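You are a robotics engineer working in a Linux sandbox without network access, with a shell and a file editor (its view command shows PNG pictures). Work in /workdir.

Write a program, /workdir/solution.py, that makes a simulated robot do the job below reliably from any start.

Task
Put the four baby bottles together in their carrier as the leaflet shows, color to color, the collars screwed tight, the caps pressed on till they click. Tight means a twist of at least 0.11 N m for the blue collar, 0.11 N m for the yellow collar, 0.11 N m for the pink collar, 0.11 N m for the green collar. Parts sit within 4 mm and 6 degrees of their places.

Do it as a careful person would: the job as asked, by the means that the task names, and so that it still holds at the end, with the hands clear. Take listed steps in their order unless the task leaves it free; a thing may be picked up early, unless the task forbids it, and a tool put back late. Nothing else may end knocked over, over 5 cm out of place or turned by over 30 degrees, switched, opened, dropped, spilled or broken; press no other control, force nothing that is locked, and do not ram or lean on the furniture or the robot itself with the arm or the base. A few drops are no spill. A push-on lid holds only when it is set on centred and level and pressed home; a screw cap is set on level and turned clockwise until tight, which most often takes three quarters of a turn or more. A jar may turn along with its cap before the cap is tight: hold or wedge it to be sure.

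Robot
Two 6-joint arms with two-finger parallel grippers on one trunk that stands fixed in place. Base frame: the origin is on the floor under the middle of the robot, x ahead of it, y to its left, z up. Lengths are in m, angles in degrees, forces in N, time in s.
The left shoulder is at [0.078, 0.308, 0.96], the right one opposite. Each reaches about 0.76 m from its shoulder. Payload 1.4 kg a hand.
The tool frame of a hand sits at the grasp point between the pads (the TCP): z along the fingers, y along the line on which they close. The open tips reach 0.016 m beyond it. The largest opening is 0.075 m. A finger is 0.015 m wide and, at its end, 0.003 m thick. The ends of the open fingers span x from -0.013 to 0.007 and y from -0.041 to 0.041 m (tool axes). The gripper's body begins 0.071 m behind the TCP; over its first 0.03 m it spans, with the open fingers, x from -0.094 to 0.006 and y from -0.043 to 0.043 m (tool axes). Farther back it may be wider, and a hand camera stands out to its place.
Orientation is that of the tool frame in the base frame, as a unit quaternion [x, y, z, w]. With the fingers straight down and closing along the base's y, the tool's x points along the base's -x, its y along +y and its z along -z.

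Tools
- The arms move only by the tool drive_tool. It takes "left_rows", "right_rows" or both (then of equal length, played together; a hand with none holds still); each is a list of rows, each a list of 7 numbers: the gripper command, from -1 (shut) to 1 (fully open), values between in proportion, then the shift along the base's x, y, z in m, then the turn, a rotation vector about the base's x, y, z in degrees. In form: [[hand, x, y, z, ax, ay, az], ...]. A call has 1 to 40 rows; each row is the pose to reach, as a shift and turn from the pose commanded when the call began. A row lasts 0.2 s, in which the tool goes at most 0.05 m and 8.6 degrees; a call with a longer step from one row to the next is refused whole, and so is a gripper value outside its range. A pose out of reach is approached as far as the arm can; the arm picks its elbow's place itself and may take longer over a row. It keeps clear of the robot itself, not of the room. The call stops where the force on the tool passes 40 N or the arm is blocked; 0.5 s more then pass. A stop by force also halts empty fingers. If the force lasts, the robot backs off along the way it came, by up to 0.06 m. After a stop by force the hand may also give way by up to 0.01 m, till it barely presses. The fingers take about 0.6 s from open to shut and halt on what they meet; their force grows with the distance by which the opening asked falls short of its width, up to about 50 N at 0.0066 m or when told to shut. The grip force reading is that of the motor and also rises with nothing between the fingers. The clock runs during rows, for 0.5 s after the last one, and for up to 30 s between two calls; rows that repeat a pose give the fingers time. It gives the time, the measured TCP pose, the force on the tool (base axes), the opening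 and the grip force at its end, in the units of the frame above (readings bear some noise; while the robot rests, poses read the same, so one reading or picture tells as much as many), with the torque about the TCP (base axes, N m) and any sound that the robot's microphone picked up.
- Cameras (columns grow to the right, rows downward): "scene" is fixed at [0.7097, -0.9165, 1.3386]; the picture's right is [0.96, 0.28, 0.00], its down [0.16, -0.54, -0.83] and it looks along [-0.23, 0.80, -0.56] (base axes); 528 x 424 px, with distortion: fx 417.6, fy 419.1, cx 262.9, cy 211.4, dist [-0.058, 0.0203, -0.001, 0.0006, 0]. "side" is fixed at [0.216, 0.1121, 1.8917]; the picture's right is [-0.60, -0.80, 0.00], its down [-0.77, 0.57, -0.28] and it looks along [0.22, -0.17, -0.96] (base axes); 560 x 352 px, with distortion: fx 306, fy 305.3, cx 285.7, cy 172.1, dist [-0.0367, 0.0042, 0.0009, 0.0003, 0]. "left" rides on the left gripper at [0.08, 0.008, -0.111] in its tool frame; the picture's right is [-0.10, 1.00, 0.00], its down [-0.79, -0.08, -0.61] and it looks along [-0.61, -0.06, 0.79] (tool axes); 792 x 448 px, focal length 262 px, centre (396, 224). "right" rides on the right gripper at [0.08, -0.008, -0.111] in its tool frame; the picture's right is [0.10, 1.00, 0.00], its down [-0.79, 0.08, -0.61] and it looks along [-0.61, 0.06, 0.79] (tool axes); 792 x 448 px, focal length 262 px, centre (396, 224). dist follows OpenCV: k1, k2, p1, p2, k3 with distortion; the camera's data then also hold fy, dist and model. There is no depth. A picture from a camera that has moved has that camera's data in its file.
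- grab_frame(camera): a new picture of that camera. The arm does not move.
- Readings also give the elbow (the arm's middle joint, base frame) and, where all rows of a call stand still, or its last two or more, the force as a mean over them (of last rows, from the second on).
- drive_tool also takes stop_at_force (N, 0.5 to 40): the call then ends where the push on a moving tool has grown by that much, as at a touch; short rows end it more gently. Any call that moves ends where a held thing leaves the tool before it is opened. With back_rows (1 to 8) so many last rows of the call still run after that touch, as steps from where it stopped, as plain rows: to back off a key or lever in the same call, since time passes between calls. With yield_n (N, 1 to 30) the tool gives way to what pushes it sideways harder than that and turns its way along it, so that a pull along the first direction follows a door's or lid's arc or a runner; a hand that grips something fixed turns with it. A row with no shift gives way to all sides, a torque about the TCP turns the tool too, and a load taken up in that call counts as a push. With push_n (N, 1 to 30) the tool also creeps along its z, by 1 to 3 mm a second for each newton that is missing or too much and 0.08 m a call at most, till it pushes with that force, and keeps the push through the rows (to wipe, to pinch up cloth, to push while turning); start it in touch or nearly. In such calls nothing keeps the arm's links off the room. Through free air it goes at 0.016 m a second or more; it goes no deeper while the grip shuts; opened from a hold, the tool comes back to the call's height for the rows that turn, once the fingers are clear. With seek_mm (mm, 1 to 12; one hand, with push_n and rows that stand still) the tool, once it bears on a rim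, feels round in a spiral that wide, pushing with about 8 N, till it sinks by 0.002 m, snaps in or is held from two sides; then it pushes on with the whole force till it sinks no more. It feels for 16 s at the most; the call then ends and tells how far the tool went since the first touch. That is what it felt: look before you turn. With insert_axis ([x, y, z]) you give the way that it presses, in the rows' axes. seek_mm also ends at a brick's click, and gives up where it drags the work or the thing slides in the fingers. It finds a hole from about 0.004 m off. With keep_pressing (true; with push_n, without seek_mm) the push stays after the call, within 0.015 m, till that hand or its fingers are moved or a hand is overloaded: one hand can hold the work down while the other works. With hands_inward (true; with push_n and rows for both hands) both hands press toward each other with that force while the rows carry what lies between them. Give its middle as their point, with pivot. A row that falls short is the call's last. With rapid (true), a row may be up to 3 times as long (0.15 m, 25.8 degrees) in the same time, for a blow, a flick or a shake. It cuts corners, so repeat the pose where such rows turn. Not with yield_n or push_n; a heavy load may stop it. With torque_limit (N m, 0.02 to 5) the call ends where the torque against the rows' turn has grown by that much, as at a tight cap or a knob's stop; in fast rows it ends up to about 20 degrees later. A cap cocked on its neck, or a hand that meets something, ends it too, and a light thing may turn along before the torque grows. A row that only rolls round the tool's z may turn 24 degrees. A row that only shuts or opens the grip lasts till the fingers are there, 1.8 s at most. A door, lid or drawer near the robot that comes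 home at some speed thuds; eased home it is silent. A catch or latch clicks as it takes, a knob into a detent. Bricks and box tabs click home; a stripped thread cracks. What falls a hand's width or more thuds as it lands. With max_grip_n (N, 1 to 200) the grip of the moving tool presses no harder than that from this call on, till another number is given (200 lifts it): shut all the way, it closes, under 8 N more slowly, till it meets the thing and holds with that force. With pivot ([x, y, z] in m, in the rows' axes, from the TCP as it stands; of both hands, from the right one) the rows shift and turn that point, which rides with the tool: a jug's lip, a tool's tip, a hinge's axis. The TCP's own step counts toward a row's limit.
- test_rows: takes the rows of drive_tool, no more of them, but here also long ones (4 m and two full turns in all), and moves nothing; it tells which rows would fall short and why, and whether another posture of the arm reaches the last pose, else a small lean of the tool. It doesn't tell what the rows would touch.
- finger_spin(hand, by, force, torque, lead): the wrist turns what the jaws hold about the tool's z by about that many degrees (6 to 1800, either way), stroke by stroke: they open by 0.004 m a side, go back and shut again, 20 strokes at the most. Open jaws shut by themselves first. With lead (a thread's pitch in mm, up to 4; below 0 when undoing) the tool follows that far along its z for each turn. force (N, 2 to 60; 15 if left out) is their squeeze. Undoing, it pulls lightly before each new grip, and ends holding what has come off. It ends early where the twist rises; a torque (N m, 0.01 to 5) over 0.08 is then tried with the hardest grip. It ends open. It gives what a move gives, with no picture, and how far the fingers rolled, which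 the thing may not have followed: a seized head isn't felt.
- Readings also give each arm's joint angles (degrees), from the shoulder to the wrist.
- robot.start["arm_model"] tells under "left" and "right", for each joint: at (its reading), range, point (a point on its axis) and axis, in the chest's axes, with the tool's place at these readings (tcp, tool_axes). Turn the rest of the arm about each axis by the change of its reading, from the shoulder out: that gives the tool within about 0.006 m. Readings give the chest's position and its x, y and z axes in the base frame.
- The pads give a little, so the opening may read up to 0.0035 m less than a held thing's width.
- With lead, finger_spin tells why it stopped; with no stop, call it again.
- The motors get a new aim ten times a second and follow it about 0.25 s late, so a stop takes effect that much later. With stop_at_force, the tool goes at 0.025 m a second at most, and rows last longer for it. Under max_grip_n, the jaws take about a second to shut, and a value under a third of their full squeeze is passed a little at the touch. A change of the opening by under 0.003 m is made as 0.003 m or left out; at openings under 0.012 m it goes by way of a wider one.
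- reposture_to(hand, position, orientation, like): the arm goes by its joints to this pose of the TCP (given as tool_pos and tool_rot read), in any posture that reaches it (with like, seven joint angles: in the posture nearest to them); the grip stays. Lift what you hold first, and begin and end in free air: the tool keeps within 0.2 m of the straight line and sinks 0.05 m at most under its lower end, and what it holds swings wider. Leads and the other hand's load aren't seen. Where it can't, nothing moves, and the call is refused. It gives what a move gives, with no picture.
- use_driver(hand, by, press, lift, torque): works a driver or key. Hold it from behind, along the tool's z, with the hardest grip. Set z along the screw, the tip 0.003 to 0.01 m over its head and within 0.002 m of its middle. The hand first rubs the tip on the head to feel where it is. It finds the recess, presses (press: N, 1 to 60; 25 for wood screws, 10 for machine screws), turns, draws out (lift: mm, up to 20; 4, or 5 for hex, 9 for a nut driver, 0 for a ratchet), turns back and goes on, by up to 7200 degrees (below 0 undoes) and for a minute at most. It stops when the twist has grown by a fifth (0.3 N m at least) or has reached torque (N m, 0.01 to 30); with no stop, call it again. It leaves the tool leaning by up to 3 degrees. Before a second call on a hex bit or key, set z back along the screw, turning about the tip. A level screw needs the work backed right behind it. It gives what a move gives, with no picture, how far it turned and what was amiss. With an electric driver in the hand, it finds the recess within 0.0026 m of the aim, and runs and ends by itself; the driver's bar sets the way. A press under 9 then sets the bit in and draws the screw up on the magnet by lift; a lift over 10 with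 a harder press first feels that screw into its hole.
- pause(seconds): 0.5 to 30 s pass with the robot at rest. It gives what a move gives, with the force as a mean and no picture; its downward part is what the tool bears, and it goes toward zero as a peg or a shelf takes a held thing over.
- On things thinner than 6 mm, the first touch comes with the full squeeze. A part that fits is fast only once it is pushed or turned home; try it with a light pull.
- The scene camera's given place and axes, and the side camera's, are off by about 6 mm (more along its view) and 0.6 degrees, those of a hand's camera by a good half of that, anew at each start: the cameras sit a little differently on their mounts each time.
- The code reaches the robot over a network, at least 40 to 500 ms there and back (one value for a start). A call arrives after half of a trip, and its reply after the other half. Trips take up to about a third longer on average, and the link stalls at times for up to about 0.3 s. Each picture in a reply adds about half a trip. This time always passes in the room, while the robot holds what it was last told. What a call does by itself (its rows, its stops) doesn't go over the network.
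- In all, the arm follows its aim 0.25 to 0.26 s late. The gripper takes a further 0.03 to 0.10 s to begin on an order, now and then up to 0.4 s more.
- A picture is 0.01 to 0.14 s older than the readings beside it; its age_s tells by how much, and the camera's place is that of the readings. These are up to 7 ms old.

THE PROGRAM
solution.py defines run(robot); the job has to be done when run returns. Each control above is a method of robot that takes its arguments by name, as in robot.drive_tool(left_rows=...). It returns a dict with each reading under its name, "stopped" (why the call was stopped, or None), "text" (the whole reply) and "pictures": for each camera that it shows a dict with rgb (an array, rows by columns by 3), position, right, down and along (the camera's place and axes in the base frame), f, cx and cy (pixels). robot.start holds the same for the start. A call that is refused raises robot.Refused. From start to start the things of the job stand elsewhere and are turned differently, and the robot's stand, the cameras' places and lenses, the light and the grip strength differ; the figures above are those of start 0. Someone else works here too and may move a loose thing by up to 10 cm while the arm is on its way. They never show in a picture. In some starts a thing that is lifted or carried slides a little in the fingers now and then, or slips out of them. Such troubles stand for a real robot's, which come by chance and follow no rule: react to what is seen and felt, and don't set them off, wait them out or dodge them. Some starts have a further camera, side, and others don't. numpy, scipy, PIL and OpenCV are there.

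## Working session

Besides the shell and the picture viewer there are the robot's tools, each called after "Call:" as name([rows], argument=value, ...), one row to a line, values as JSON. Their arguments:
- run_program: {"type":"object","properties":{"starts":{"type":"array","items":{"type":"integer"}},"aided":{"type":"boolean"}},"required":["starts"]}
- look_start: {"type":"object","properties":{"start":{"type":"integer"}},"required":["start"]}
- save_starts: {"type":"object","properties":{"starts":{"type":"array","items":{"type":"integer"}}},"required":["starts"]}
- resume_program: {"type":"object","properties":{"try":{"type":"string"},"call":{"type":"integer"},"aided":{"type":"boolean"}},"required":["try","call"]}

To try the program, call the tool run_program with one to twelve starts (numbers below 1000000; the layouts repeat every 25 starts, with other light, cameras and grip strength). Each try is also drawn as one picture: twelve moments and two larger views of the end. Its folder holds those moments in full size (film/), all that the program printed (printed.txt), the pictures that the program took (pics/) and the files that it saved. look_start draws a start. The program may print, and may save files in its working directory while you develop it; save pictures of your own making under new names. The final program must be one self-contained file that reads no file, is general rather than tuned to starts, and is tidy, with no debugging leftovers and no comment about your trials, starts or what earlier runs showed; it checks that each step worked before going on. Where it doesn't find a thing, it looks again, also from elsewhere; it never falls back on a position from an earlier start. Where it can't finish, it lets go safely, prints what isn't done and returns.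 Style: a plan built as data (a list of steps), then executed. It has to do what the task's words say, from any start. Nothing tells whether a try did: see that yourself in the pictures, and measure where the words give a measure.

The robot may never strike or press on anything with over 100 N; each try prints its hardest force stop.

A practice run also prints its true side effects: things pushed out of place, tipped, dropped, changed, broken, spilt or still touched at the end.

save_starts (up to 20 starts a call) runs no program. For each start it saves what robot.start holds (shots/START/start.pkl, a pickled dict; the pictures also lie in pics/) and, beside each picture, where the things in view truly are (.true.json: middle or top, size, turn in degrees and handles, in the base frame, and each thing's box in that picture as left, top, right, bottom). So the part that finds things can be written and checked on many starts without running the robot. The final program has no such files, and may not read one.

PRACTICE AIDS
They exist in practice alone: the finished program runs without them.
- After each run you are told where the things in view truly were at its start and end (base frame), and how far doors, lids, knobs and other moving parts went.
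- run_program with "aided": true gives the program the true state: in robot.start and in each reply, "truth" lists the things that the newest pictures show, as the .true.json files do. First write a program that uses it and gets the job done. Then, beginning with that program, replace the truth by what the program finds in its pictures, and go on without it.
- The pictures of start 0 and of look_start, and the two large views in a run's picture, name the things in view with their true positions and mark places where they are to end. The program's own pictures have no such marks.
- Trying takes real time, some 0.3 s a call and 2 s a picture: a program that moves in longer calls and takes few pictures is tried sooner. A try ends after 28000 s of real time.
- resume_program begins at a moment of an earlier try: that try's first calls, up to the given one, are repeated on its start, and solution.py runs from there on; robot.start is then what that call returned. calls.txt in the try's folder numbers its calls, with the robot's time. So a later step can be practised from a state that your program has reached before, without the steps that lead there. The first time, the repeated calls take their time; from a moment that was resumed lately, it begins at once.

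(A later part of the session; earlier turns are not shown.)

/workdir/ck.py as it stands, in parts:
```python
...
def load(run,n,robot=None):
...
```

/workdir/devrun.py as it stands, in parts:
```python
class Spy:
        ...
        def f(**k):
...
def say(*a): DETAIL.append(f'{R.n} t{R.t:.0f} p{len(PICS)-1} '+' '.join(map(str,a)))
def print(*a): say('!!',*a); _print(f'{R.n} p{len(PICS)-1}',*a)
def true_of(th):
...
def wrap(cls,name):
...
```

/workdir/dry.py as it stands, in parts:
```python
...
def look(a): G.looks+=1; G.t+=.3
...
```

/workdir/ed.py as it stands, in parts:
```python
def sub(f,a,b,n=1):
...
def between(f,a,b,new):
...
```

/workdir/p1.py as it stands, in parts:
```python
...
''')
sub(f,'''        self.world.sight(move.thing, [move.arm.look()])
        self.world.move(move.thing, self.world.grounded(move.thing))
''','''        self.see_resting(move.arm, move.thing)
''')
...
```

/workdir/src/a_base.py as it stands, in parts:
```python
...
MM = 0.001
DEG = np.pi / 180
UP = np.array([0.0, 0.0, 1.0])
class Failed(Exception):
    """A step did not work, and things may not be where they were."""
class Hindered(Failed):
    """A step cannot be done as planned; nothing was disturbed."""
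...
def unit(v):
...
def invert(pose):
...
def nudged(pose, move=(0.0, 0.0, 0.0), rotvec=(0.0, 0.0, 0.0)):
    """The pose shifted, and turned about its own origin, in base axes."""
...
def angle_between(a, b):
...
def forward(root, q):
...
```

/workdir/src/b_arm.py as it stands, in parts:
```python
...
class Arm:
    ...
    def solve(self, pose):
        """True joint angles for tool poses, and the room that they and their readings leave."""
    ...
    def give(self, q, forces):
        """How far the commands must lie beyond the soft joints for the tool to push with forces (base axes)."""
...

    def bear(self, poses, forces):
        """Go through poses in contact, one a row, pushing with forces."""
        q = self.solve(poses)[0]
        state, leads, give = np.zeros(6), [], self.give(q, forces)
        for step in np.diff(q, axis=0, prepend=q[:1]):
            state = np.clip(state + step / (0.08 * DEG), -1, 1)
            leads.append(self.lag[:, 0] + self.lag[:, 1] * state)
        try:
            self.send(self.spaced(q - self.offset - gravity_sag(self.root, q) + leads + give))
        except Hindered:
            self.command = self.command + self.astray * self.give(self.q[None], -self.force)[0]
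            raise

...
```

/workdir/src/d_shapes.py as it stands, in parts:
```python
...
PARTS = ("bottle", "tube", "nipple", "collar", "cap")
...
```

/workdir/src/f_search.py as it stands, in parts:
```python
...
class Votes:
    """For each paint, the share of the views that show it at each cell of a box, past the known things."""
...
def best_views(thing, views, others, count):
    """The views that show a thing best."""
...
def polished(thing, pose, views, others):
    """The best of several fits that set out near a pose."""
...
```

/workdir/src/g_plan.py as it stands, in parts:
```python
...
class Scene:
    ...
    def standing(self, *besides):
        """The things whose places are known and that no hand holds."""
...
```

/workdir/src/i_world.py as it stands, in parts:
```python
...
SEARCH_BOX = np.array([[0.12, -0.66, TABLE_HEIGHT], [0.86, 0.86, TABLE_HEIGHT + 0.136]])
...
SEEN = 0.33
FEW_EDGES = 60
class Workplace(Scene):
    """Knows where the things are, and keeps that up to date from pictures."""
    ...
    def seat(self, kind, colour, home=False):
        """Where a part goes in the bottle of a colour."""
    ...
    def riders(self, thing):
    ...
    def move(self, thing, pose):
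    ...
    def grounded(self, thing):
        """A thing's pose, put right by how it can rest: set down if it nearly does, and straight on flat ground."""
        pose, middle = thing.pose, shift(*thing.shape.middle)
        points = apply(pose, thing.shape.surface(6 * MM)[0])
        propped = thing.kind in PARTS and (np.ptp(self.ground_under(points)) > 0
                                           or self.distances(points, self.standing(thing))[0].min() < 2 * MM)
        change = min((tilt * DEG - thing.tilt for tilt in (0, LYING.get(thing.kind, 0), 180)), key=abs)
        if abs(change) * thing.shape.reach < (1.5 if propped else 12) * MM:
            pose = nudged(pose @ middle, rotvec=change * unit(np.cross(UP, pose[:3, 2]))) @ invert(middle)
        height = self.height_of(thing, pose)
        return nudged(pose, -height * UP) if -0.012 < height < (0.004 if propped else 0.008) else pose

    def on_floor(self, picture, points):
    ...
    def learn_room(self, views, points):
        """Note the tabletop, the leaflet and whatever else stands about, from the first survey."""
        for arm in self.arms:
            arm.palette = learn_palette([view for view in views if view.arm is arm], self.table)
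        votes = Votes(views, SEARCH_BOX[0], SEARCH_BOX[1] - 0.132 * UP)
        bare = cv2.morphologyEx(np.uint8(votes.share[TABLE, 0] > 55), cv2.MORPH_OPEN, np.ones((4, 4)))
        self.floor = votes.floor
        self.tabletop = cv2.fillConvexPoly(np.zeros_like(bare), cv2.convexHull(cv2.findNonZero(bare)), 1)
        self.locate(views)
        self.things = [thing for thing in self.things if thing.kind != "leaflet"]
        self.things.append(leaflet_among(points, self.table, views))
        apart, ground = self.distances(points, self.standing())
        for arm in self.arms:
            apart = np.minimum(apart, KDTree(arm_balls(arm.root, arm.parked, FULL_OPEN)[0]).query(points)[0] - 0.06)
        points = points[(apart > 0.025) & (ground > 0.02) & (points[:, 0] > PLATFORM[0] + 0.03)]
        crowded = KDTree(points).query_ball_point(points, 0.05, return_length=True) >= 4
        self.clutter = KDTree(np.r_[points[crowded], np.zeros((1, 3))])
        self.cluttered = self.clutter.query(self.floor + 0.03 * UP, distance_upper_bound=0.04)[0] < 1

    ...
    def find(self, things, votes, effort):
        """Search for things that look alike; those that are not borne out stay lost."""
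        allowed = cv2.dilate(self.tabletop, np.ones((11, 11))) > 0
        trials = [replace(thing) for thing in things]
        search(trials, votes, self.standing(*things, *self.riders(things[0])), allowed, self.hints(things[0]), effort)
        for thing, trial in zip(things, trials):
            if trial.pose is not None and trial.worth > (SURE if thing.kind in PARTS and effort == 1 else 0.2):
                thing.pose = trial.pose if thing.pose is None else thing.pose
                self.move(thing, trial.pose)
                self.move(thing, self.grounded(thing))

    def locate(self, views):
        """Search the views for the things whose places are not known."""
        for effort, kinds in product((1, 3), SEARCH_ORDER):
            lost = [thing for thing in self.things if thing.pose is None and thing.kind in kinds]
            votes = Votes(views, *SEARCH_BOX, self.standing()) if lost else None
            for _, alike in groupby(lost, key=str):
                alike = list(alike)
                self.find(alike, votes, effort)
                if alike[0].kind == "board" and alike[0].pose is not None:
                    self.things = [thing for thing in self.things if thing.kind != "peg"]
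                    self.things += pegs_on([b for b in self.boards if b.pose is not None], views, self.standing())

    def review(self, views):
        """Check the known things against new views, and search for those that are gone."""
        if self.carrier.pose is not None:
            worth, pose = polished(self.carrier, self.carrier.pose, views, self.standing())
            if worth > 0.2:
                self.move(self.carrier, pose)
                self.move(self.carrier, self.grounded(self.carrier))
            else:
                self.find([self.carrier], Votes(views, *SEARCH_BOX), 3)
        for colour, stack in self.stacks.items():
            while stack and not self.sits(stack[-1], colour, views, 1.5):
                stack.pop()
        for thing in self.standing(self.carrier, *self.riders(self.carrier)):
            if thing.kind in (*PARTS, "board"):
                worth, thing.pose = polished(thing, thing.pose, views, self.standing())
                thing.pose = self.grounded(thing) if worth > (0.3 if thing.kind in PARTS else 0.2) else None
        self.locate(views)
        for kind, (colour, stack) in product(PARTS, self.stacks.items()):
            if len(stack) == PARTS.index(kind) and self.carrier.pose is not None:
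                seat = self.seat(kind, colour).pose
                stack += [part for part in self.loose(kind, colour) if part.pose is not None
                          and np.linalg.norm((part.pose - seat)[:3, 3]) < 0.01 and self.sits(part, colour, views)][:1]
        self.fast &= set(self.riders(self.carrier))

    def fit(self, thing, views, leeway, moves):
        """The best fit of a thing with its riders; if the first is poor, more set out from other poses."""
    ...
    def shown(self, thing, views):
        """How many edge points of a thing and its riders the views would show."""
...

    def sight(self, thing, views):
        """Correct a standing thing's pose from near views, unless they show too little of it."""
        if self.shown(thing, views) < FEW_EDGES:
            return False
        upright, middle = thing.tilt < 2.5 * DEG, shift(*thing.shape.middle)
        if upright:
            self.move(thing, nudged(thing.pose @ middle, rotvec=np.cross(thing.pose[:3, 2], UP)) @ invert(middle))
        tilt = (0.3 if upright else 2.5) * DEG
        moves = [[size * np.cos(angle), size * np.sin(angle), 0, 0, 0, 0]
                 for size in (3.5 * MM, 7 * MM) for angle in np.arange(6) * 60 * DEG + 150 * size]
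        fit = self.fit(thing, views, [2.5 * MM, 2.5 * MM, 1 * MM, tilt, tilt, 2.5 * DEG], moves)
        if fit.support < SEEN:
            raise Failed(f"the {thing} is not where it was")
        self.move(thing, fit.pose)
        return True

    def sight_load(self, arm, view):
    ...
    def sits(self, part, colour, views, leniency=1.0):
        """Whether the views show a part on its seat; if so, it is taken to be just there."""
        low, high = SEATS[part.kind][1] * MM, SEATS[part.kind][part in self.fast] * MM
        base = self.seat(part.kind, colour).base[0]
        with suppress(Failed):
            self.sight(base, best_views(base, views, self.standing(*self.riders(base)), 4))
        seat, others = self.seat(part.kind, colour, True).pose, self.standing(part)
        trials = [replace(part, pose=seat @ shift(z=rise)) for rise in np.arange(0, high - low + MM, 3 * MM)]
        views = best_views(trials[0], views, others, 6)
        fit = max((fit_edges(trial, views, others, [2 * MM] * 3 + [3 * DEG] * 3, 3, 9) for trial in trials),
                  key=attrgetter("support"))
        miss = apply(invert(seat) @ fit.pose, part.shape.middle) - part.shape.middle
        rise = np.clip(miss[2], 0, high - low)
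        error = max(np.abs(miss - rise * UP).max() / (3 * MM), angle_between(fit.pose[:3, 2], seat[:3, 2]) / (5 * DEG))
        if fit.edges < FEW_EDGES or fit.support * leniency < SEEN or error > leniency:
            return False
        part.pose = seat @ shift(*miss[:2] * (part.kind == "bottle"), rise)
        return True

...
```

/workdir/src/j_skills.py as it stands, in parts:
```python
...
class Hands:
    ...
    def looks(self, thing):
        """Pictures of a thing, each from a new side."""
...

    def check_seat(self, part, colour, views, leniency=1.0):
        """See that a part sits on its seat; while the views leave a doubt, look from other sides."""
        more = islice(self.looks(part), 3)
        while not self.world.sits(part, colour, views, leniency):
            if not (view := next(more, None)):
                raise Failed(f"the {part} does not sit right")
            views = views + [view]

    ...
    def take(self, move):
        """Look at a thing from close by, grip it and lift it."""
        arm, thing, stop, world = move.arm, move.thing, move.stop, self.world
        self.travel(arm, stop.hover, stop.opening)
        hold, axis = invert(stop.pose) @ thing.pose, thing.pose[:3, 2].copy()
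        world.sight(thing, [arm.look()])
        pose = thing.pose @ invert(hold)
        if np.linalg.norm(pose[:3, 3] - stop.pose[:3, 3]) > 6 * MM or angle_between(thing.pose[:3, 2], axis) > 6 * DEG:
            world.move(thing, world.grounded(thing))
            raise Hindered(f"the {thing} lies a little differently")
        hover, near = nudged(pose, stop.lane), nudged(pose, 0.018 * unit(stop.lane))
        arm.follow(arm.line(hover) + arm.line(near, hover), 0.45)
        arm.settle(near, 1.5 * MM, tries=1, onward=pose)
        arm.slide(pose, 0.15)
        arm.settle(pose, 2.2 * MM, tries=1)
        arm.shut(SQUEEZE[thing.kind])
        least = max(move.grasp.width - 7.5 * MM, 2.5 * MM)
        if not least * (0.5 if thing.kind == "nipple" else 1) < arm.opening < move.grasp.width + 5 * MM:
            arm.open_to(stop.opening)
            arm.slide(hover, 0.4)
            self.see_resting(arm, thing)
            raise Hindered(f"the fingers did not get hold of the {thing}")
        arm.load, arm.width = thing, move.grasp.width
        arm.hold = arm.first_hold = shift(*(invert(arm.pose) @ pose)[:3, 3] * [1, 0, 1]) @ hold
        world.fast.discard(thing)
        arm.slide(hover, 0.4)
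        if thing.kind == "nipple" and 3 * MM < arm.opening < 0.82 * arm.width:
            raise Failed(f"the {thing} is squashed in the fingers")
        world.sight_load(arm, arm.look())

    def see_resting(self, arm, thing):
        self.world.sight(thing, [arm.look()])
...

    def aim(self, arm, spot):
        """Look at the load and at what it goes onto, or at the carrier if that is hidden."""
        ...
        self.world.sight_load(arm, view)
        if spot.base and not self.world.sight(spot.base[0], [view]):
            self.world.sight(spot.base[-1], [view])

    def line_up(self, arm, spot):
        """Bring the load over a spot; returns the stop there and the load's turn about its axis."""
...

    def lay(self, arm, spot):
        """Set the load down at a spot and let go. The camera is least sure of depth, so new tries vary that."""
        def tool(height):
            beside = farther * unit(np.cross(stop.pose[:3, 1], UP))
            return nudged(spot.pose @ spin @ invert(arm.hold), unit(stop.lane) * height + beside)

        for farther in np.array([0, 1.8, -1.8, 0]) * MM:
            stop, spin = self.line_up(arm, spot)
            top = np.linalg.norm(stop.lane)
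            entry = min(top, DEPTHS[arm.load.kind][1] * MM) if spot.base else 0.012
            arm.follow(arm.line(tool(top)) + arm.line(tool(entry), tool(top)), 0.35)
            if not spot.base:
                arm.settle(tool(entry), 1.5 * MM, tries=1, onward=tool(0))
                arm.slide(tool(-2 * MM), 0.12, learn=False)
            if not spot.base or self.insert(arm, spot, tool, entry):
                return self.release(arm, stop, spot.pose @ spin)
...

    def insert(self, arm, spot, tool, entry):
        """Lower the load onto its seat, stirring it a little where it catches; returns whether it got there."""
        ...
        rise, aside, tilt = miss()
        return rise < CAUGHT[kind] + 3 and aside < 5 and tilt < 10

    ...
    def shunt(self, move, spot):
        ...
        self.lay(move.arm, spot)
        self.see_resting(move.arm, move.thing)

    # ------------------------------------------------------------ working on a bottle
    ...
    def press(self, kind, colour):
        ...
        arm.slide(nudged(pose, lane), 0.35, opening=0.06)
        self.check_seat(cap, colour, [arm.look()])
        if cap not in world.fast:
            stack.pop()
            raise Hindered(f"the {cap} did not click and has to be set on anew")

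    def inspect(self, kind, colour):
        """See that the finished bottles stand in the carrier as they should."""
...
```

```bash
cd /workdir && cat devrun.py ed.py build.py; cat dry.py | head -120
```

```text
class Spy:
    def __init__(s,r,n=0): s.r=r; s.start=r.start; s.Refused=r.Refused; s.n=n; s.truth=r.start.get('truth',[]); s.t=0
    def __getattr__(s,name):
        def f(**k):
            s.n+=1; o=getattr(s.r,name)(**k)
            if o.get('truth'): s.truth=o['truth']
            if name!='grab_frame':
                s.t=o.get('time_s',s.t); o.pop('pictures',None)
                REPLIES.append((s.n,name,k,{a:b for a,b in o.items() if a!='truth'}))
                extra=[l for l in o['text'].split('\n') if not l.startswith(('left_','right_','time_s','chest','stops so far')) and 'joints allow a turn' not in l]
                if any(extra): say('   ##',' | '.join(extra)[:300])
            return o
        return f
R=H=None; _print=print
def say(*a): DETAIL.append(f'{R.n} t{R.t:.0f} p{len(PICS)-1} '+' '.join(map(str,a)))
def print(*a): say('!!',*a); _print(f'{R.n} p{len(PICS)-1}',*a)
def true_of(th):
    c=[t for t in R.truth if th.kind in t['name'].split()[-1] and (th.colour not in COLOURS or th.colour in t['name'])]
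    if not c or th.pose is None: return ''
    m=th.middle+(th.kind=='carrier')*.015*UP; t=min(c,key=lambda t:np.linalg.norm(m-t['centre'])); d=(m-t['centre'])*1e3
    return f" T{d} tilt {th.tilt/DEG:.0f}/{t['tilt']}" if np.linalg.norm(d)<40 or th.colour in COLOURS else ' T?'
def wrap(cls,name):
    def deco(g):
        f=getattr(cls,name); setattr(cls,name,lambda *a,**k:g(f,*a,**k))
    return deco
def snap(): return [(t.kind,t.colour,t.pose.copy()) for t in H.world.things if t.pose is not None]
@wrap(Arm,'look')
def _(f,a):
    v=f(a); PICS.append(dict(hand=a.name,angles=v.angles,opening=v.opening,pose=v.pose,mount=a.mount,note='',things=[],n=R.n,truth=R.truth,focal=v.focal,all=snap(),fits=[])); return v
@wrap(Workplace,'fit')
def _(f,w,th,views,leeway,moves):
    t0=time.process_time(); o=f(w,th,views,leeway,moves); new=replace(th,pose=o.pose); held=any(a.load is th for a in w.arms); P=PICS[-1]
    R3=views[0].tool[:3,:3].T if held else np.eye(3)
    say(f"   {'hold' if held else 'sight'} {th} s{o.support:.2f} n{o.edges} p{paint_match(new,views,w.standing(th))[0]:.2f} d{R3@(new.middle-th.middle)*1e3} a{angle_between(new.pose[:3,2],th.pose[:3,2])/DEG:.1f}"+true_of(new)+(' MULTI' if time.process_time()-t0>.25 else ''))
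    P['fits'].append(dict(thing=(th.kind,th.colour,th.pose.copy()),riders=[(t.kind,t.colour,t.pose.copy()) for t in w.riders(th)],pose=o.pose,support=o.support,held=held))
    P['things']+=[(t.kind,t.colour,o.pose@invert(th.pose)@t.pose) for t in [th,*w.riders(th)]]; P['note']+=f'{th.kind[:3]}{o.support:.2f} '; return o
@wrap(Workplace,'sits')
def _(f,w,part,colour,views,*l):
    o=f(w,part,colour,views,*l); seat=w.seat(part.kind,colour,part in w.fast).pose; tr=replace(part,pose=seat); O=w.standing(part); V=best_views(tr,views,O,6)
    fit=fit_edges(tr,V,O,[2*MM]*3+[3*DEG]*3,3,9); tr.pose=fit.pose; miss=apply(invert(seat)@fit.pose,part.shape.middle)-part.shape.middle
    say(f'   sits {part} {o} s{fit.support:.2f} n{fit.edges} miss{miss*1e3} a{angle_between(fit.pose[:3,2],seat[:3,2])/DEG:.1f}'+true_of(tr))
    PICS[-1]['things'].insert(0,(part.kind,part.colour,fit.pose)); PICS[-1]['note']+=f'sits{o}'; return o
@wrap(Workplace,'locate')
def _(f,w,views):
    lost=[t for t in w.things if t.pose is None]; f(w,views)
    say('located',[f'{t} {"NONE" if t.pose is None else np.round(t.middle*1e3)}' for t in lost if len(lost)<15 or t.pose is None])
@wrap(Arm,'shut')
def _(f,a,force): f(a,force); say(f'   shut {a.opening*1e3:.1f} f{a.reply[a.name+"_grasp_force"]} z{a.pose[2,3]*1e3:.1f}')
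@wrap(Arm,'bear')
def _(f,a,P,F): f(a,P,F); say(f'   bear {np.reshape(F,(-1,3))[-1]} F{a.force} Mz{a.moment[2]:.2f} d{(a.pose[:3,3]-P[-1][:3,3])*1e3}')
@wrap(Arm,'slide')
def _(f,a,goal,speed=.5,**k):
    f(a,goal,speed,**k)
    if speed<.16: say(f'   slid miss{(a.pose[:3,3]-goal[:3,3])*1e3} F{a.force}')
@wrap(Hands,'take')
def _(f,h,m): say(f'  take {m.thing} {m.arm.name} cost{m.cost:.1f} w{m.grasp.width*1e3:.0f} lean{np.arctan2(m.grasp.pose[0,2],-m.grasp.pose[2,2])/DEG:.0f} at{m.thing.middle*1e3} tilt{m.thing.tilt/DEG:.0f} lane{m.stop.lane*1e3} open{m.stop.opening*1e3:.0f}'); f(h,m)
@wrap(Hands,'lay')
def _(f,h,a,spot): say(f'  lay {a.load} at{spot.pose[:3,3]*1e3}'); f(h,a,spot)
@wrap(Hands,'insert')
def _(f,h,a,spot,*r):
    o=f(h,a,spot,*r); m=invert(spot.pose)@a.pose@a.hold
    say(f'   inserted {a.load.kind} {o} rise{m[2,3]*1e3:.1f} aside{np.hypot(*m[:2,3])*1e3:.1f} tilt{angle_between(m[:3,2],UP)/DEG:.1f}'); return o
def ckpt(h,label): CKPT[R.n]=dumps(h); say('CKPT',label)
for _n in('fetch','put','screw','press','inspect'):
    @wrap(Hands,_n)
    def _(f,h,kind,colour,_n=_n):
        ckpt(h,f'{_n} {kind} {colour}')
        if R.n>=STOP_AT or (_n,kind) == STOP_STEP: raise KeyboardInterrupt
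        f(h,kind,colour)
@wrap(Hands,'get_clear')
def _(f,h): say('CLEAR'); f(h)
@wrap(Hands,'survey')
def _(f,h):
    say('SURVEY')
    if h.surveys>=MAX_SURVEYS: raise KeyboardInterrupt
    return f(h)
STOP_AT=1500; MAX_SURVEYS=4; STOP_STEP=None; EXPERIMENT=None
_run=run; _init=Hands.__init__
def run(robot):
    global R,H
    R=Spy(robot,RESUME[0] if RESUME else 0)
    def init(h,r):
        global H
        H=h
        if RESUME: h.__dict__.update(loads(RESUME[1],R).__dict__); Hands.explore=lambda *a:None; Hands.fetch=Hands.fetch if RESUME[0]<62 else Hands.explore
        else: _init(h,r)
    Hands.__init__=init
    try: EXPERIMENT(Hands(R)) if EXPERIMENT else _run(R)
    except KeyboardInterrupt: pass
    finally:
        _print(f'calls {R.n} t{R.t:.0f} cpu {time.process_time():.0f}')
        pickle.dump((PICS,REPLIES),open('log.pkl','wb')); pickle.dump(CKPT,open('ckpt.pkl','wb')); open('detail.txt','w').write('\n'.join(DETAIL)+'\n')
def sub(f,a,b,n=1):
    s=open(f'src/{f}.py').read(); assert s.count(a)>=1,(f,a); assert n==0 or s.count(a)==n,(f,a,s.count(a)); open(f'src/{f}.py','w').write(s.replace(a,b))
def between(f,a,b,new):
    s=open(f'src/{f}.py').read(); i=s.index(a); j=s.index(b,i) if b else len(s); open(f'src/{f}.py','w').write(s[:i]+new+s[j:])
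"""build.py final | dev[:EXPFILE] [RUN CALL] [NAME=VALUE...]"""
import sys,base64,pickle,os
MODS=[m[:-3] for m in sorted(os.listdir('src')) if m[1]=='_' and m.endswith('.py')]
if __name__=='__main__':
    s=''.join(open(f'src/{m}.py').read() for m in MODS)
    args=[a for a in sys.argv[1:] if '=' not in a]
    if args[0]!='final':
        s+=open('harness.py').read()
        if len(args)>1:
            C=pickle.load(open(f'runs/{args[1]}/ckpt.pkl','rb')); n=int(args[2])
            s+='\nRESUME=(%d,base64.b64decode(%r))\n'%(n,base64.b64encode(C[n]))
        else: s+='\nRESUME=None\n'
        s+=open('devrun.py').read()
        if ':' in args[0]: s+=open(args[0].split(':')[1]+'.py').read()
        s+=''.join(a+'\n' for a in sys.argv[1:] if '=' in a)
    open('solution.py','w').write(s)
"""kinematic dry run over dev worlds: dry.py [-v] idx..."""
from dev import *
from build import MODS
import io,contextlib
L=lib(*MODS,'debug'); from lib import *
exec(open('harness.py').read(),L.__dict__)
VERB='-v' in sys.argv; G=types.SimpleNamespace(t=0,calls=0,looks=0,s='',width=0,turn=0)
def send(a,commands,grips=None,**o):
    grips=np.broadcast_to(a.grip if grips is None else grips,len(commands)); G.t+=.2*len(commands)+.9; G.calls+=1
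    P=forward(a.nominal_root,np.array([a.command,*commands]))
    assert np.linalg.norm(np.diff(P[:,:3,3],axis=0),axis=1).max()<.05 and np.linalg.norm(rotvec_of(P[1:]@invert(P[:-1])),axis=1).max()<8.6*DEG
    for c in commands: a.reading=np.clip(a.reading,c-FRICTION_LAG,c+FRICTION_LAG)
    a.command=np.array(commands[-1]); a.grip=float(grips[-1]); a.opening=G.width if a.grip==-1 else (a.grip+1)/2*FULL_OPEN
Arm.send=send
def look(a): G.looks+=1; G.t+=.3
Arm.look=look
_bear=Arm.bear
def bear(a,P,F):
    _bear(a,P,0*np.asarray(F)); a.moment=np.array([0,0,.3 if np.linalg.norm(np.reshape(F,(-1,3))[-1])>25 else .05]); a.heard='snap'
Arm.bear=bear
Workplace.sight=Workplace.sight_load=Workplace.review=lambda *a:None
def sits(w,part,colour,views,l=1): part.pose=w.seat(part.kind,colour,part in w.fast).pose; return True
Workplace.sits=sits
Hands.survey=lambda h:h.park(); Hands.explore=lambda *a:None
_take=Hands.take
def take(h,m):
    G.width=m.grasp.width; lean=np.arctan2(m.grasp.pose[0,2],-m.grasp.pose[2,2])/DEG
    G.s+=f' {m.thing.kind[:3]}{m.arm.name[0].upper()}{m.cost:.1f}'+(f'/{lean:.0f}°' if abs(lean)>20 else '')+(f'/w{m.grasp.width*1e3:.0f}' if m.thing.kind in ZONES and abs(m.grasp.width*1e3-ZONES[m.thing.kind][0][0])>1 else ''); _take(h,m)
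Hands.take=take
_shunt=Hands.shunt
def shunt(h,m,spot): G.s+=' ['; _shunt(h,m,spot); G.s+=f' ->{spot.pose[0,3]:.2f},{spot.pose[1,3]:.2f} t{m.thing.tilt/DEG:.0f}]'
Hands.shunt=shunt
_stroke=Hands.stroke
def stroke(h,*a): o=_stroke(h,*a); G.width=.048; G.s+=f' S{o[0].name[0].upper()}{len(o[1])*6}/{np.arccos(-o[1][0][2,2])/DEG:.0f}'; return o
Hands.stroke=stroke
def pr(*a): G.s+=' !!'+' '.join(map(str,a)).replace('Could not ','').replace('the ','')[:40]+'!!'
L.print=pr
import os
DEV=DEV+[f'028_start{k}' for k in (112,113,114,115,117,118,119,120)]+sorted(x[5:] for x in glob.glob('runs/029_start*'))
def setup(p):
    r=FakeRobot(layout(p)); r.Refused=ZeroDivisionError
    if os.path.exists(f'runs/{p}/world.pkl'): W=L.loads(open(f'runs/{p}/world.pkl','rb').read(),r)
    else: C=pickle.load(open(f'runs/{p}/ckpt.pkl','rb')); W=L.loads(C[min(C)],r).world
    pass; global J; J=Job(r); h=J.hands; h.arms=W.arms; h.world=W
    W.cluttered=W.clutter.query(W.floor+.03*UP,distance_upper_bound=.04)[0]<1
    for a in h.arms:
        a.reading=a.parked-a.offset; a.command=a.reading.copy(); a.moment=np.zeros(3); a.shunned=[]; a.astray=False
    for t in W.parts: t.pose=W.grounded(t)
    return h
if __name__=='__main__':
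  from maps import draw
  import cv2
  for i in [int(x) for x in sys.argv[1:] if x[0]!='-']:
    p=DEV[i]; h=setup(p); W=h.world; G.t=G.calls=G.looks=0; G.s=''; t0=time.time()
    im=[draw(L,W.things,str(layout(p)))]
    if '-c' in sys.argv:
        c0=carrier_costs(W,W.carrier,W.carrier.pose[None])[0]
        try: h.fetch('carrier','')
        except Failed as e: pr(e)
        G.s+=f' cost {c0:.1f}->{carrier_costs(W,W.carrier,W.carrier.pose[None])[0]:.1f} {reaches(W,apply(W.carrier.pose,W.carrier.shape.places))}'.replace('\n','')
        cv2.imwrite(f'tmp/m{i:02d}.png',draw(L,W.things,str(layout(p))))
    else:
        try: J.work(); J.finish()
        except Exception as e:
            import traceback; traceback.print_exc()
    print(f'L{layout(p)} cpu{time.time()-t0:.0f} t{G.t:.0f} calls{G.calls} looks{G.looks}:',G.s,flush=True)
```

```bash
cd /workdir && ls runs | tail -14; for s in 147 148 149 151 154 156 157 158 159 164 166 171; do echo "== $s"; grep '!!' runs/032_start$s/detail.txt | cut -c1-150; done; grep -n -B8 'is not where it was' runs/032_start157/detail.txt | cut -c1-170 | head -60
```

```text
031_start131
031_start139
032_start147
032_start148
032_start149
032_start151
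032_start154
032_start156
032_start157
032_start158
032_start159
032_start164
032_start166
032_start171
== 147
201 t384 p68 !! Could not put the pink tube: the teal tube is not where it was.
804 t1581 p211 !! All four bottles are put together.
== 148
273 t521 p86 !! Could not put the blue nipple: the beige nipple is not where it was.
828 t1616 p212 !! All four bottles are put together.
== 149
86 t160 p33 !! Could not put the blue bottle: stopped in row 4 (left hand): the held thing left the tool; the commanded pose is now the measured one.
237 t419 p87 !! Could not put the blue tube: the fingers did not get hold of the teal tube.
774 t1428 p197 !! Could not press the pink cap: the pink cap did not click and has to be set on anew.
776 t1430 p198 !! Could not put the pink cap: the pink cap lies a little differently.
841 t1540 p217 !! All four bottles are put together.
== 151
360 t720 p115 !! Could not put the blue collar: the blue collar is not where it was.
816 t1718 p211 !! All four bottles are put together.
== 154
124 t225 p47 !! Could not put the yellow bottle: the yellow bottle does not sit right.
803 t1549 p208 !! All four bottles are put together.
== 156
306 t616 p100 !! Could not put the green nipple: the beige nipple lies a little differently.
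316 t633 p102 !! Could not put the green nipple: the fingers did not get hold of the beige nipple.
318 t636 p103 !! Could not put the green nipple: the beige nipple lies a little differently.
328 t654 p105 !! Could not put the green nipple: the fingers did not get hold of the beige nipple.
330 t657 p106 !! Could not put the green nipple: the beige nipple lies a little differently.
332 t661 p107 !! Could not put the green nipple: the beige nipple is not where it was.
805 t1686 p208 !! All four bottles are put together.
== 157
388 t850 p111 !! Could not put the yellow collar: the yellow bottle is not where it was.
683 t1539 p172 !! Could not put the blue cap: the blue cap does not sit right.
877 t1915 p242 !! All four bottles are put together.
== 158
159 t297 p58 !! Could not put the yellow tube: the teal tube lies a little differently.
647 t1307 p154 !! Could not put the blue cap: the blue cap lies a little differently.
682 t1370 p164 !! Could not put the pink cap: the pink cap is not where it was.
843 t1662 p222 !! All four bottles are put together.
== 159
202 t361 p69 !! Could not put the pink tube: the teal tube is not where it was.
810 t1525 p206 !! All four bottles are put together.
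== 164
186 t345 p64 !! Could not put the yellow tube: a straight move leaves the arm's reach.
779 t1514 p201 !! Could not press the pink cap: the pink cap does not sit right.
898 t1717 p248 !! All four bottles are put together.
== 166
609 t1248 p142 !! Could not put the blue cap: the blue cap is not where it was.
787 t1560 p205 !! All four bottles are put together.
== 171
616 t1279 p143 !! Could not put the blue cap: the blue cap lies a little differently.
619 t1283 p144 !! Could not put the yellow cap: the yellow cap lies a little differently.
621 t1287 p145 !! Could not put the pink cap: the pink cap lies a little differently.
624 t1291 p146 !! Could not put the green cap: the green cap lies a little differently.
747 t1539 p182 !! All four bottles are put together.
261-377 t822 p108   take yellow collar right cost2.0 w48 lean-38 at[ 244.2 -388.5  756.3] tilt16 lane[ 0.  0. 40.] open64
262-379 t829 p109    sight yellow collar s0.61 n234 p1.01 d[ 1.2 -0.8  0.9] a0.9 T[-1.7  0.7  1.2] tilt 16/17
263-382 t835 p109    slid miss[-1.3  0.7 -2.2] F[-0.5 -1.1  0.7]
264-384 t840 p109    shut 47.9 f15.7 z768.6
265-386 t842 p110    hold yellow collar s0.50 n231 p0.70 d[-0.3  0.2 -1.1] a1.8 T[-2.2  1.   1.4] tilt 15/18
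266-386 t842 p110   lay yellow collar at[386.1 -52.5 864.5]
267-388 t850 p111    hold yellow collar s0.54 n228 p0.82 d[ 0.2 -0.3 -0.9] a6.1 T[0.1 2.9 1.1] tilt 6/3 MULTI
268-388 t850 p111    sight yellow bottle s0.31 n122 p0.17 d[ 1.1 -0.2 -0. ] a0.2 T[-1.5  2.1  1.3] tilt 0/0 MULTI
269:388 t850 p111 !! Could not put the yellow collar: the yellow bottle is not where it was.
```

```bash
cd /workdir && cat runs/032_start*/detail.txt | grep ' sight ' | awk '{k=$6; if ($6 ~ /^s[0-9]/) k=$5; for(i=5;i<=8;i++) if ($i ~ /^s[0-9]/) s=substr($i,2); print k, s}' | python -c "
import sys,collections,numpy as np
D=collections.defaultdict(list)
for l in sys.stdin:
    k,s=l.split(); D[k].append(float(s))
for k,v in D.items(): print(k,len(v),np.percentile(v,[0,0.5,2,10,50]).round(2))"
```

```text
carrier 316 [0.36 0.38 0.44 0.48 0.57]
bottle 1084 [0.31 0.43 0.45 0.5  0.63]
tube 82 [0.12 0.16 0.45 0.64 0.73]
nipple 57 [0.04 0.06 0.15 0.38 0.6 ]
collar 50 [0.01 0.14 0.52 0.57 0.59]
cap 59 [0.03 0.1  0.27 0.59 0.68]
```

```bash
cd /workdir && cat > p33.py <<'EOF'
from ed import *
sub('b_arm','''    def bear(self, poses, forces):''','''    def skid(self, pose):
        """The level part of the way in which the tool yields when it presses down at a pose."""
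        q = self.solve(pose)[0]
        return unit((forward(self.root, q + self.give(q[None], UP)[0]) - pose)[:3, 3]) * [1, 1, 0]

    def bear(self, poses, forces):''')

# ---- world
sub('i_world','''        return nudged(pose, -height * UP) if -0.012 < height < (0.004 if propped else 0.008) else pose
''','''        lowest, highest = (-2 * MM, 4 * MM) if propped else (-12 * MM, 8 * MM)
        return nudged(pose, -max(height, lowest) * UP) if -12 * MM < height < highest else pose

    def set_down(self, thing):
        self.move(thing, self.grounded(thing))
''')
sub('i_world','''                self.move(thing, trial.pose)
                self.move(thing, self.grounded(thing))

    def locate(self, views):
        """Search the views for the things whose places are not known."""
''','''                self.move(thing, trial.pose)
                if thing.kind not in PARTS:
                    self.set_down(thing)

    def locate(self, views):
        """Search the views for the things whose places are not known."""
        known = self.standing()
''')
sub('i_world','''views, self.standing())

    def review(self, views):''','''views, self.standing())
        for part in self.standing(*known):
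            if part.kind in PARTS:
                self.set_down(part)

    def refit(self, thing, views):
        """Fit a thing anew to views from several sides; returns whether they bear it out."""
        worth, pose = polished(thing, thing.pose, views, self.standing())
        found = worth > (0.3 if thing.kind in PARTS else 0.2)
        if found:
            self.move(thing, pose)
            self.set_down(thing)
        return found

    def review(self, views):''')
between('i_world','''        if self.carrier.pose is not None:
            worth, pose = polished(self.carrier''','''        for colour, stack in self.stacks.items():
            while stack''','''        if self.carrier.pose is not None and not self.refit(self.carrier, views):
            self.find([self.carrier], Votes(views, *SEARCH_BOX), 3)
''')
between('i_world','''            if thing.kind in (*PARTS, "board"):
''','''        self.locate(views)
        for kind, (colour''','''            if thing.kind in (*PARTS, "board") and not self.refit(thing, views):
                thing.pose = None
''')
between('i_world','    def sight(self, thing, views):','        upright, middle','''    def sight(self, thing, views, gone=SEEN):
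        """Correct a standing thing's pose from near views; returns how well they bear it out (0 if it is hidden)."""
        if self.shown(thing, views) < FEW_EDGES:
            return 0.0
''')
sub('i_world','''        if fit.support < SEEN:
            raise Failed(f"the {thing} is not where it was")
        self.move(thing, fit.pose)
        return True
''','''        if fit.support < gone:
            raise Failed(f"the {thing} is not where it was")
        if fit.support >= SEEN:
            self.move(thing, fit.pose)
        return fit.support
''')
sub('i_world','''        with suppress(Failed):
            self.sight(base, best_views(base, views, self.standing(*self.riders(base)), 4))
''','''        self.sight(base, best_views(base, views, self.standing(*self.riders(base)), 4), gone=0)
''')
sub('i_world','''        error = max(np.abs(miss - rise * UP).max() / (3 * MM), angle_between(fit.pose[:3, 2], seat[:3, 2]) / (5 * DEG))
''','''        play = np.array([4.5, 4.5, 3] if part.kind == "bottle" else [3, 3, 3]) * MM
        error = max(*np.abs(miss - rise * UP) / play, angle_between(fit.pose[:3, 2], seat[:3, 2]) / (5 * DEG))
''')

# ---- skills
sub('j_skills','''    def check_seat(self''','''    def look_round(self, thing):
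        """Find out from several sides just how a thing lies."""
        if not self.world.refit(thing, list(islice(self.looks(thing), 3))):
            raise Failed(f"the {thing} is not where it was")

    def check_seat(self''')
sub('j_skills','''        world.sight(thing, [arm.look()])
        pose = thing.pose @ invert(hold)
        if np.linalg.norm(pose[:3, 3] - stop.pose[:3, 3]) > 6 * MM or angle_between(thing.pose[:3, 2], axis) > 6 * DEG:
            world.move(thing, world.grounded(thing))
''','''        clear = world.sight(thing, [arm.look()]) > (0.47 if thing.kind in PARTS else SEEN)
        pose = thing.pose @ invert(hold)
        moved, turned = np.linalg.norm((pose - stop.pose)[:3, 3]), angle_between(thing.pose[:3, 2], axis)
        if moved > (6 if clear else 3.5) * MM or turned > 6 * DEG:
            self.look_round(thing)
''')
sub('j_skills','''            self.see_resting(arm, thing)
            raise Hindered(f"the fingers did''','''            self.look_round(thing)
            raise Hindered(f"the fingers did''')
between('j_skills','    def see_resting(','    def aim(','')
sub('j_skills','''        self.see_resting(move.arm, move.thing)
''','''        self.world.sight(move.thing, [move.arm.look()])
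        self.world.set_down(move.thing)
''')
sub('j_skills','''if spot.base and not self.world.sight(spot.base[0], [view]):''','''if spot.base and self.world.sight(spot.base[0], [view], gone=0.2) < SEEN:''')
between('j_skills','    def lay(self','            top = np.linalg.norm(stop.lane)','''    def lay(self, arm, spot):
        """Set the load down at a spot and let go.

        On a seat it is aimed a little short, since the tool skids outward where the load catches.
        The camera is least sure of depth, so new tries vary that."""
        def tool(height):
            return nudged(spot.pose @ spin @ invert(arm.hold), unit(stop.lane) * height + beside)

        short = 2.2 * MM if spot.base and arm.load.kind != "bottle" else 0.0
        for attempt, farther in enumerate(np.array([0, -1.8, 1.8, -3.6]) * MM):
            stop, spin = self.line_up(arm, spot)
            skid, depthwise = arm.skid(stop.pose), unit(np.cross(stop.pose[:3, 1], UP))
            beside = farther * depthwise * np.copysign(1, depthwise @ skid) - short * skid
''')
sub('j_skills','self.insert(arm, spot, tool, entry):','self.insert(arm, spot, tool, entry, attempt):')
sub('j_skills','def insert(self, arm, spot, tool, entry):','def insert(self, arm, spot, tool, entry, attempt):')
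sub('j_skills','''aside < 5 and tilt < 10''','''aside < 5 and tilt < (4 if kind == "cap" else 8) + attempt''')
sub('j_skills','''        self.check_seat(cap, colour, [arm.look()])
        if cap not in world.fast:
            stack.pop()
            raise Hindered(f"the {cap} did not click and has to be set on anew")
''','''        if cap not in world.fast:
            self.look_round(stack.pop())
            raise Hindered(f"the {cap} did not click and has to be set on anew")
        self.check_seat(cap, colour, [arm.look()])
''')
sub('../devrun',"def _(f,w,part,colour,views,*l):","def _(f,w,part,colour,views,*l):")
s=open('dry.py').read()
s=s.replace("Workplace.sight=Workplace.sight_load=Workplace.review=lambda *a:None","Workplace.sight=Workplace.sight_load=Workplace.review=lambda *a,**k:1.0")
open('dry.py','w').write(s)
s=open('devrun.py').read()
s=s.replace("@wrap(Arm,'shut')","""@wrap(Workplace,'refit')
def _(f,w,th,views):
    m=th.middle; o=f(w,th,views)
    if len(views)<6 or not o: say(f'   refit {th} {o} d{(th.middle-m)*1e3}'+true_of(th))
    return o
@wrap(Arm,'shut')""")
open('devrun.py','w').write(s)
EOF
python p33.py && export OMP_NUM_THREADS=1 && (python dry.py 0 1 2 3 > /tmp/d1.txt & python dry.py 14 15 22 23 > /tmp/d2.txt; wait; cat /tmp/d1.txt /tmp/d2.txt)
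```

```text
L16 cpu11 t1187 calls435 looks143:  [ carL0.5 ->0.33,0.01 t0] botL1.1/60° botL0.0 botL0.0 botL0.1/23° tubL0.0 tubL0.7/45° tubR2.8/-22°/w36 [ tubL2.9/98°/w36 ->0.34,0.29 t82] tubL0.4/38° nipR0.1/23° nipR0.0 nipR0.1/23° nipR2.2/-30°/w11 colR0.1/23° SL246/0 colR1.0/-22° SL240/0 colR0.1/23° SL234/0 colR0.0 SR234/0 capR0.2/23° capR0.4/38° capR0.0 capR0.0 !!All four bottles are put together.!!
L21 cpu10 t1151 calls424 looks139:  [ carL0.6 ->0.36,0.03 t0] botL0.1 botL0.4/38° botL4.6/75° botL0.1 tubL0.6/38° tubL1.9/68° tubL5.3/-60° tubL6.3/-82°/w36 nipR0.0 nipR0.0 nipR0.2 nipR0.3/38° colR0.0 SR240/0 colR0.0 SR240/0 colR0.1/23° SL240/0 colR0.3/38° SL240/0 capR0.0 capR0.1 capR0.1/23° capR0.3/38° !!All four bottles are put together.!!
L0 cpu15 t1164 calls427 looks143:  [ carL0.6 ->0.36,-0.06 t0] botL0.2/30° !!put yellow bottle: no grasp brings bottl!! botL1.9/68° botL0.1 [ botL5.9/142° ->0.33,0.50 t90] botL1.2/52° tubL0.7/45° tubL0.6/38° tubL2.3/60° tubL2.9/-67°/w36 nipR0.0 nipR0.0 nipR0.0 nipR0.3/38° colR0.1 SR246/0 colR0.0 SR240/0 colR0.3/38° SL240/0 colR0.1 SL234/0 capR0.0 capR0.8/45° capR0.0 capR0.1/23° !!All four bottles are put together.!!
L1 cpu19 t1212 calls442 looks147:  [ carL0.5 ->0.31,-0.03 t0] botL0.2/23° [ botL2.1/135° ->0.47,0.05 t90] botR0.9/-38° botL2.0/68° botL0.0 tubL0.8/52° tubR0.9/-38° tubR1.1/-30° [ tubL5.5/-75°/w8 ->0.34,0.24 t82] tubL0.4/38° nipR0.0 nipR0.0 nipR2.1/-22°/w11 nipR2.1/45°/w11 colR0.0 SR240/0 colR0.0 SR240/0 colR0.1 SL240/0 colR0.1 SL246/0 capR0.0 capR0.1 capR0.0 capR0.1 !!All four bottles are put together.!!
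L12 cpu12 t1205 calls442 looks143:  [ carR0.6 ->0.35,0.08 t0] botL0.0 [ botL2.3/135° ->0.49,0.21 t90] botR1.0/-38° botL0.0 botL0.0 tubL1.6/68° tubL2.1/-60° tubL2.2/52° tubL3.7/-30° nipL0.1 nipR0.1/23° nipR0.0 nipL0.1/23° colR0.4/38° SL240/0 colR0.2/23° SL234/0 colR0.1 SL234/0 colR0.1 SR240/0 capR0.3/38° capR0.2/23° capR0.1 capR0.0 !!All four bottles are put together.!!
L13 cpu115 t1168 calls424 looks139:  !!fetch carrier: carrier cannot be brought!! !!fetch carrier: carrier cannot be brought!! !!fetch carrier: carrier cannot be brought!! [ carR1.0/30° ->0.35,0.05 t0] botL0.1 botL0.1 botL0.0 botL1.3/60° tubL0.3/38° tubL0.6/45° tubL0.8/45° tubL2.0/60° nipR0.0 nipR0.0 nipR0.1 nipR0.3/30° colR0.1 SR240/0 colR0.0 SL240/0 colR0.1/23° SL240/0 colR0.2/30° SL240/0 capR0.0 capR0.1 capR0.2/23° capR0.2/30° !!All four bottles are put together.!!
L22 cpu13 t1167 calls430 looks143:  [ carR0.5 ->0.32,-0.03 t0] botL0.1/23° botL0.1/23° botL1.8/68° botL0.0 tubL0.3/38° tubR0.9/-38° tubR5.7/75° [ tubL3.4/-38°/w8 ->0.50,-0.20 t82] tubR0.8/52° nipR0.0 nipR0.0 nipR0.1 nipR2.2/52°/w11 colR0.0 SR246/0 colR0.0 SR240/0 colR0.1/23° SL240/0 colR0.1 SL240/0 capR0.0 capR0.2/30° capR0.0 capR0.1 !!All four bottles are put together.!!
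L23 cpu14 t1214 calls446 looks147:  [ carR0.5 ->0.33,-0.03 t0] botL0.0 [ botL2.1/128° ->0.49,0.02 t90] botR0.9/45° botL2.5/75°/w37 botL1.5/60°/w37 tubL0.1 tubL1.3/68° tubR2.0/-38° [ tubL7.3/128°/w8 ->0.33,0.26 t82] tubL0.5/45° nipR0.2/23° nipR0.0 nipR0.0 nipR1.6/w11 colR0.1/23° SL240/0 colR1.5/-38° SL240/0 colR0.0 SR240/0 colR0.0 SR246/0 capR0.2/23° capR0.1 capR0.0 capR0.0 !!All four bottles are put together.!!
```

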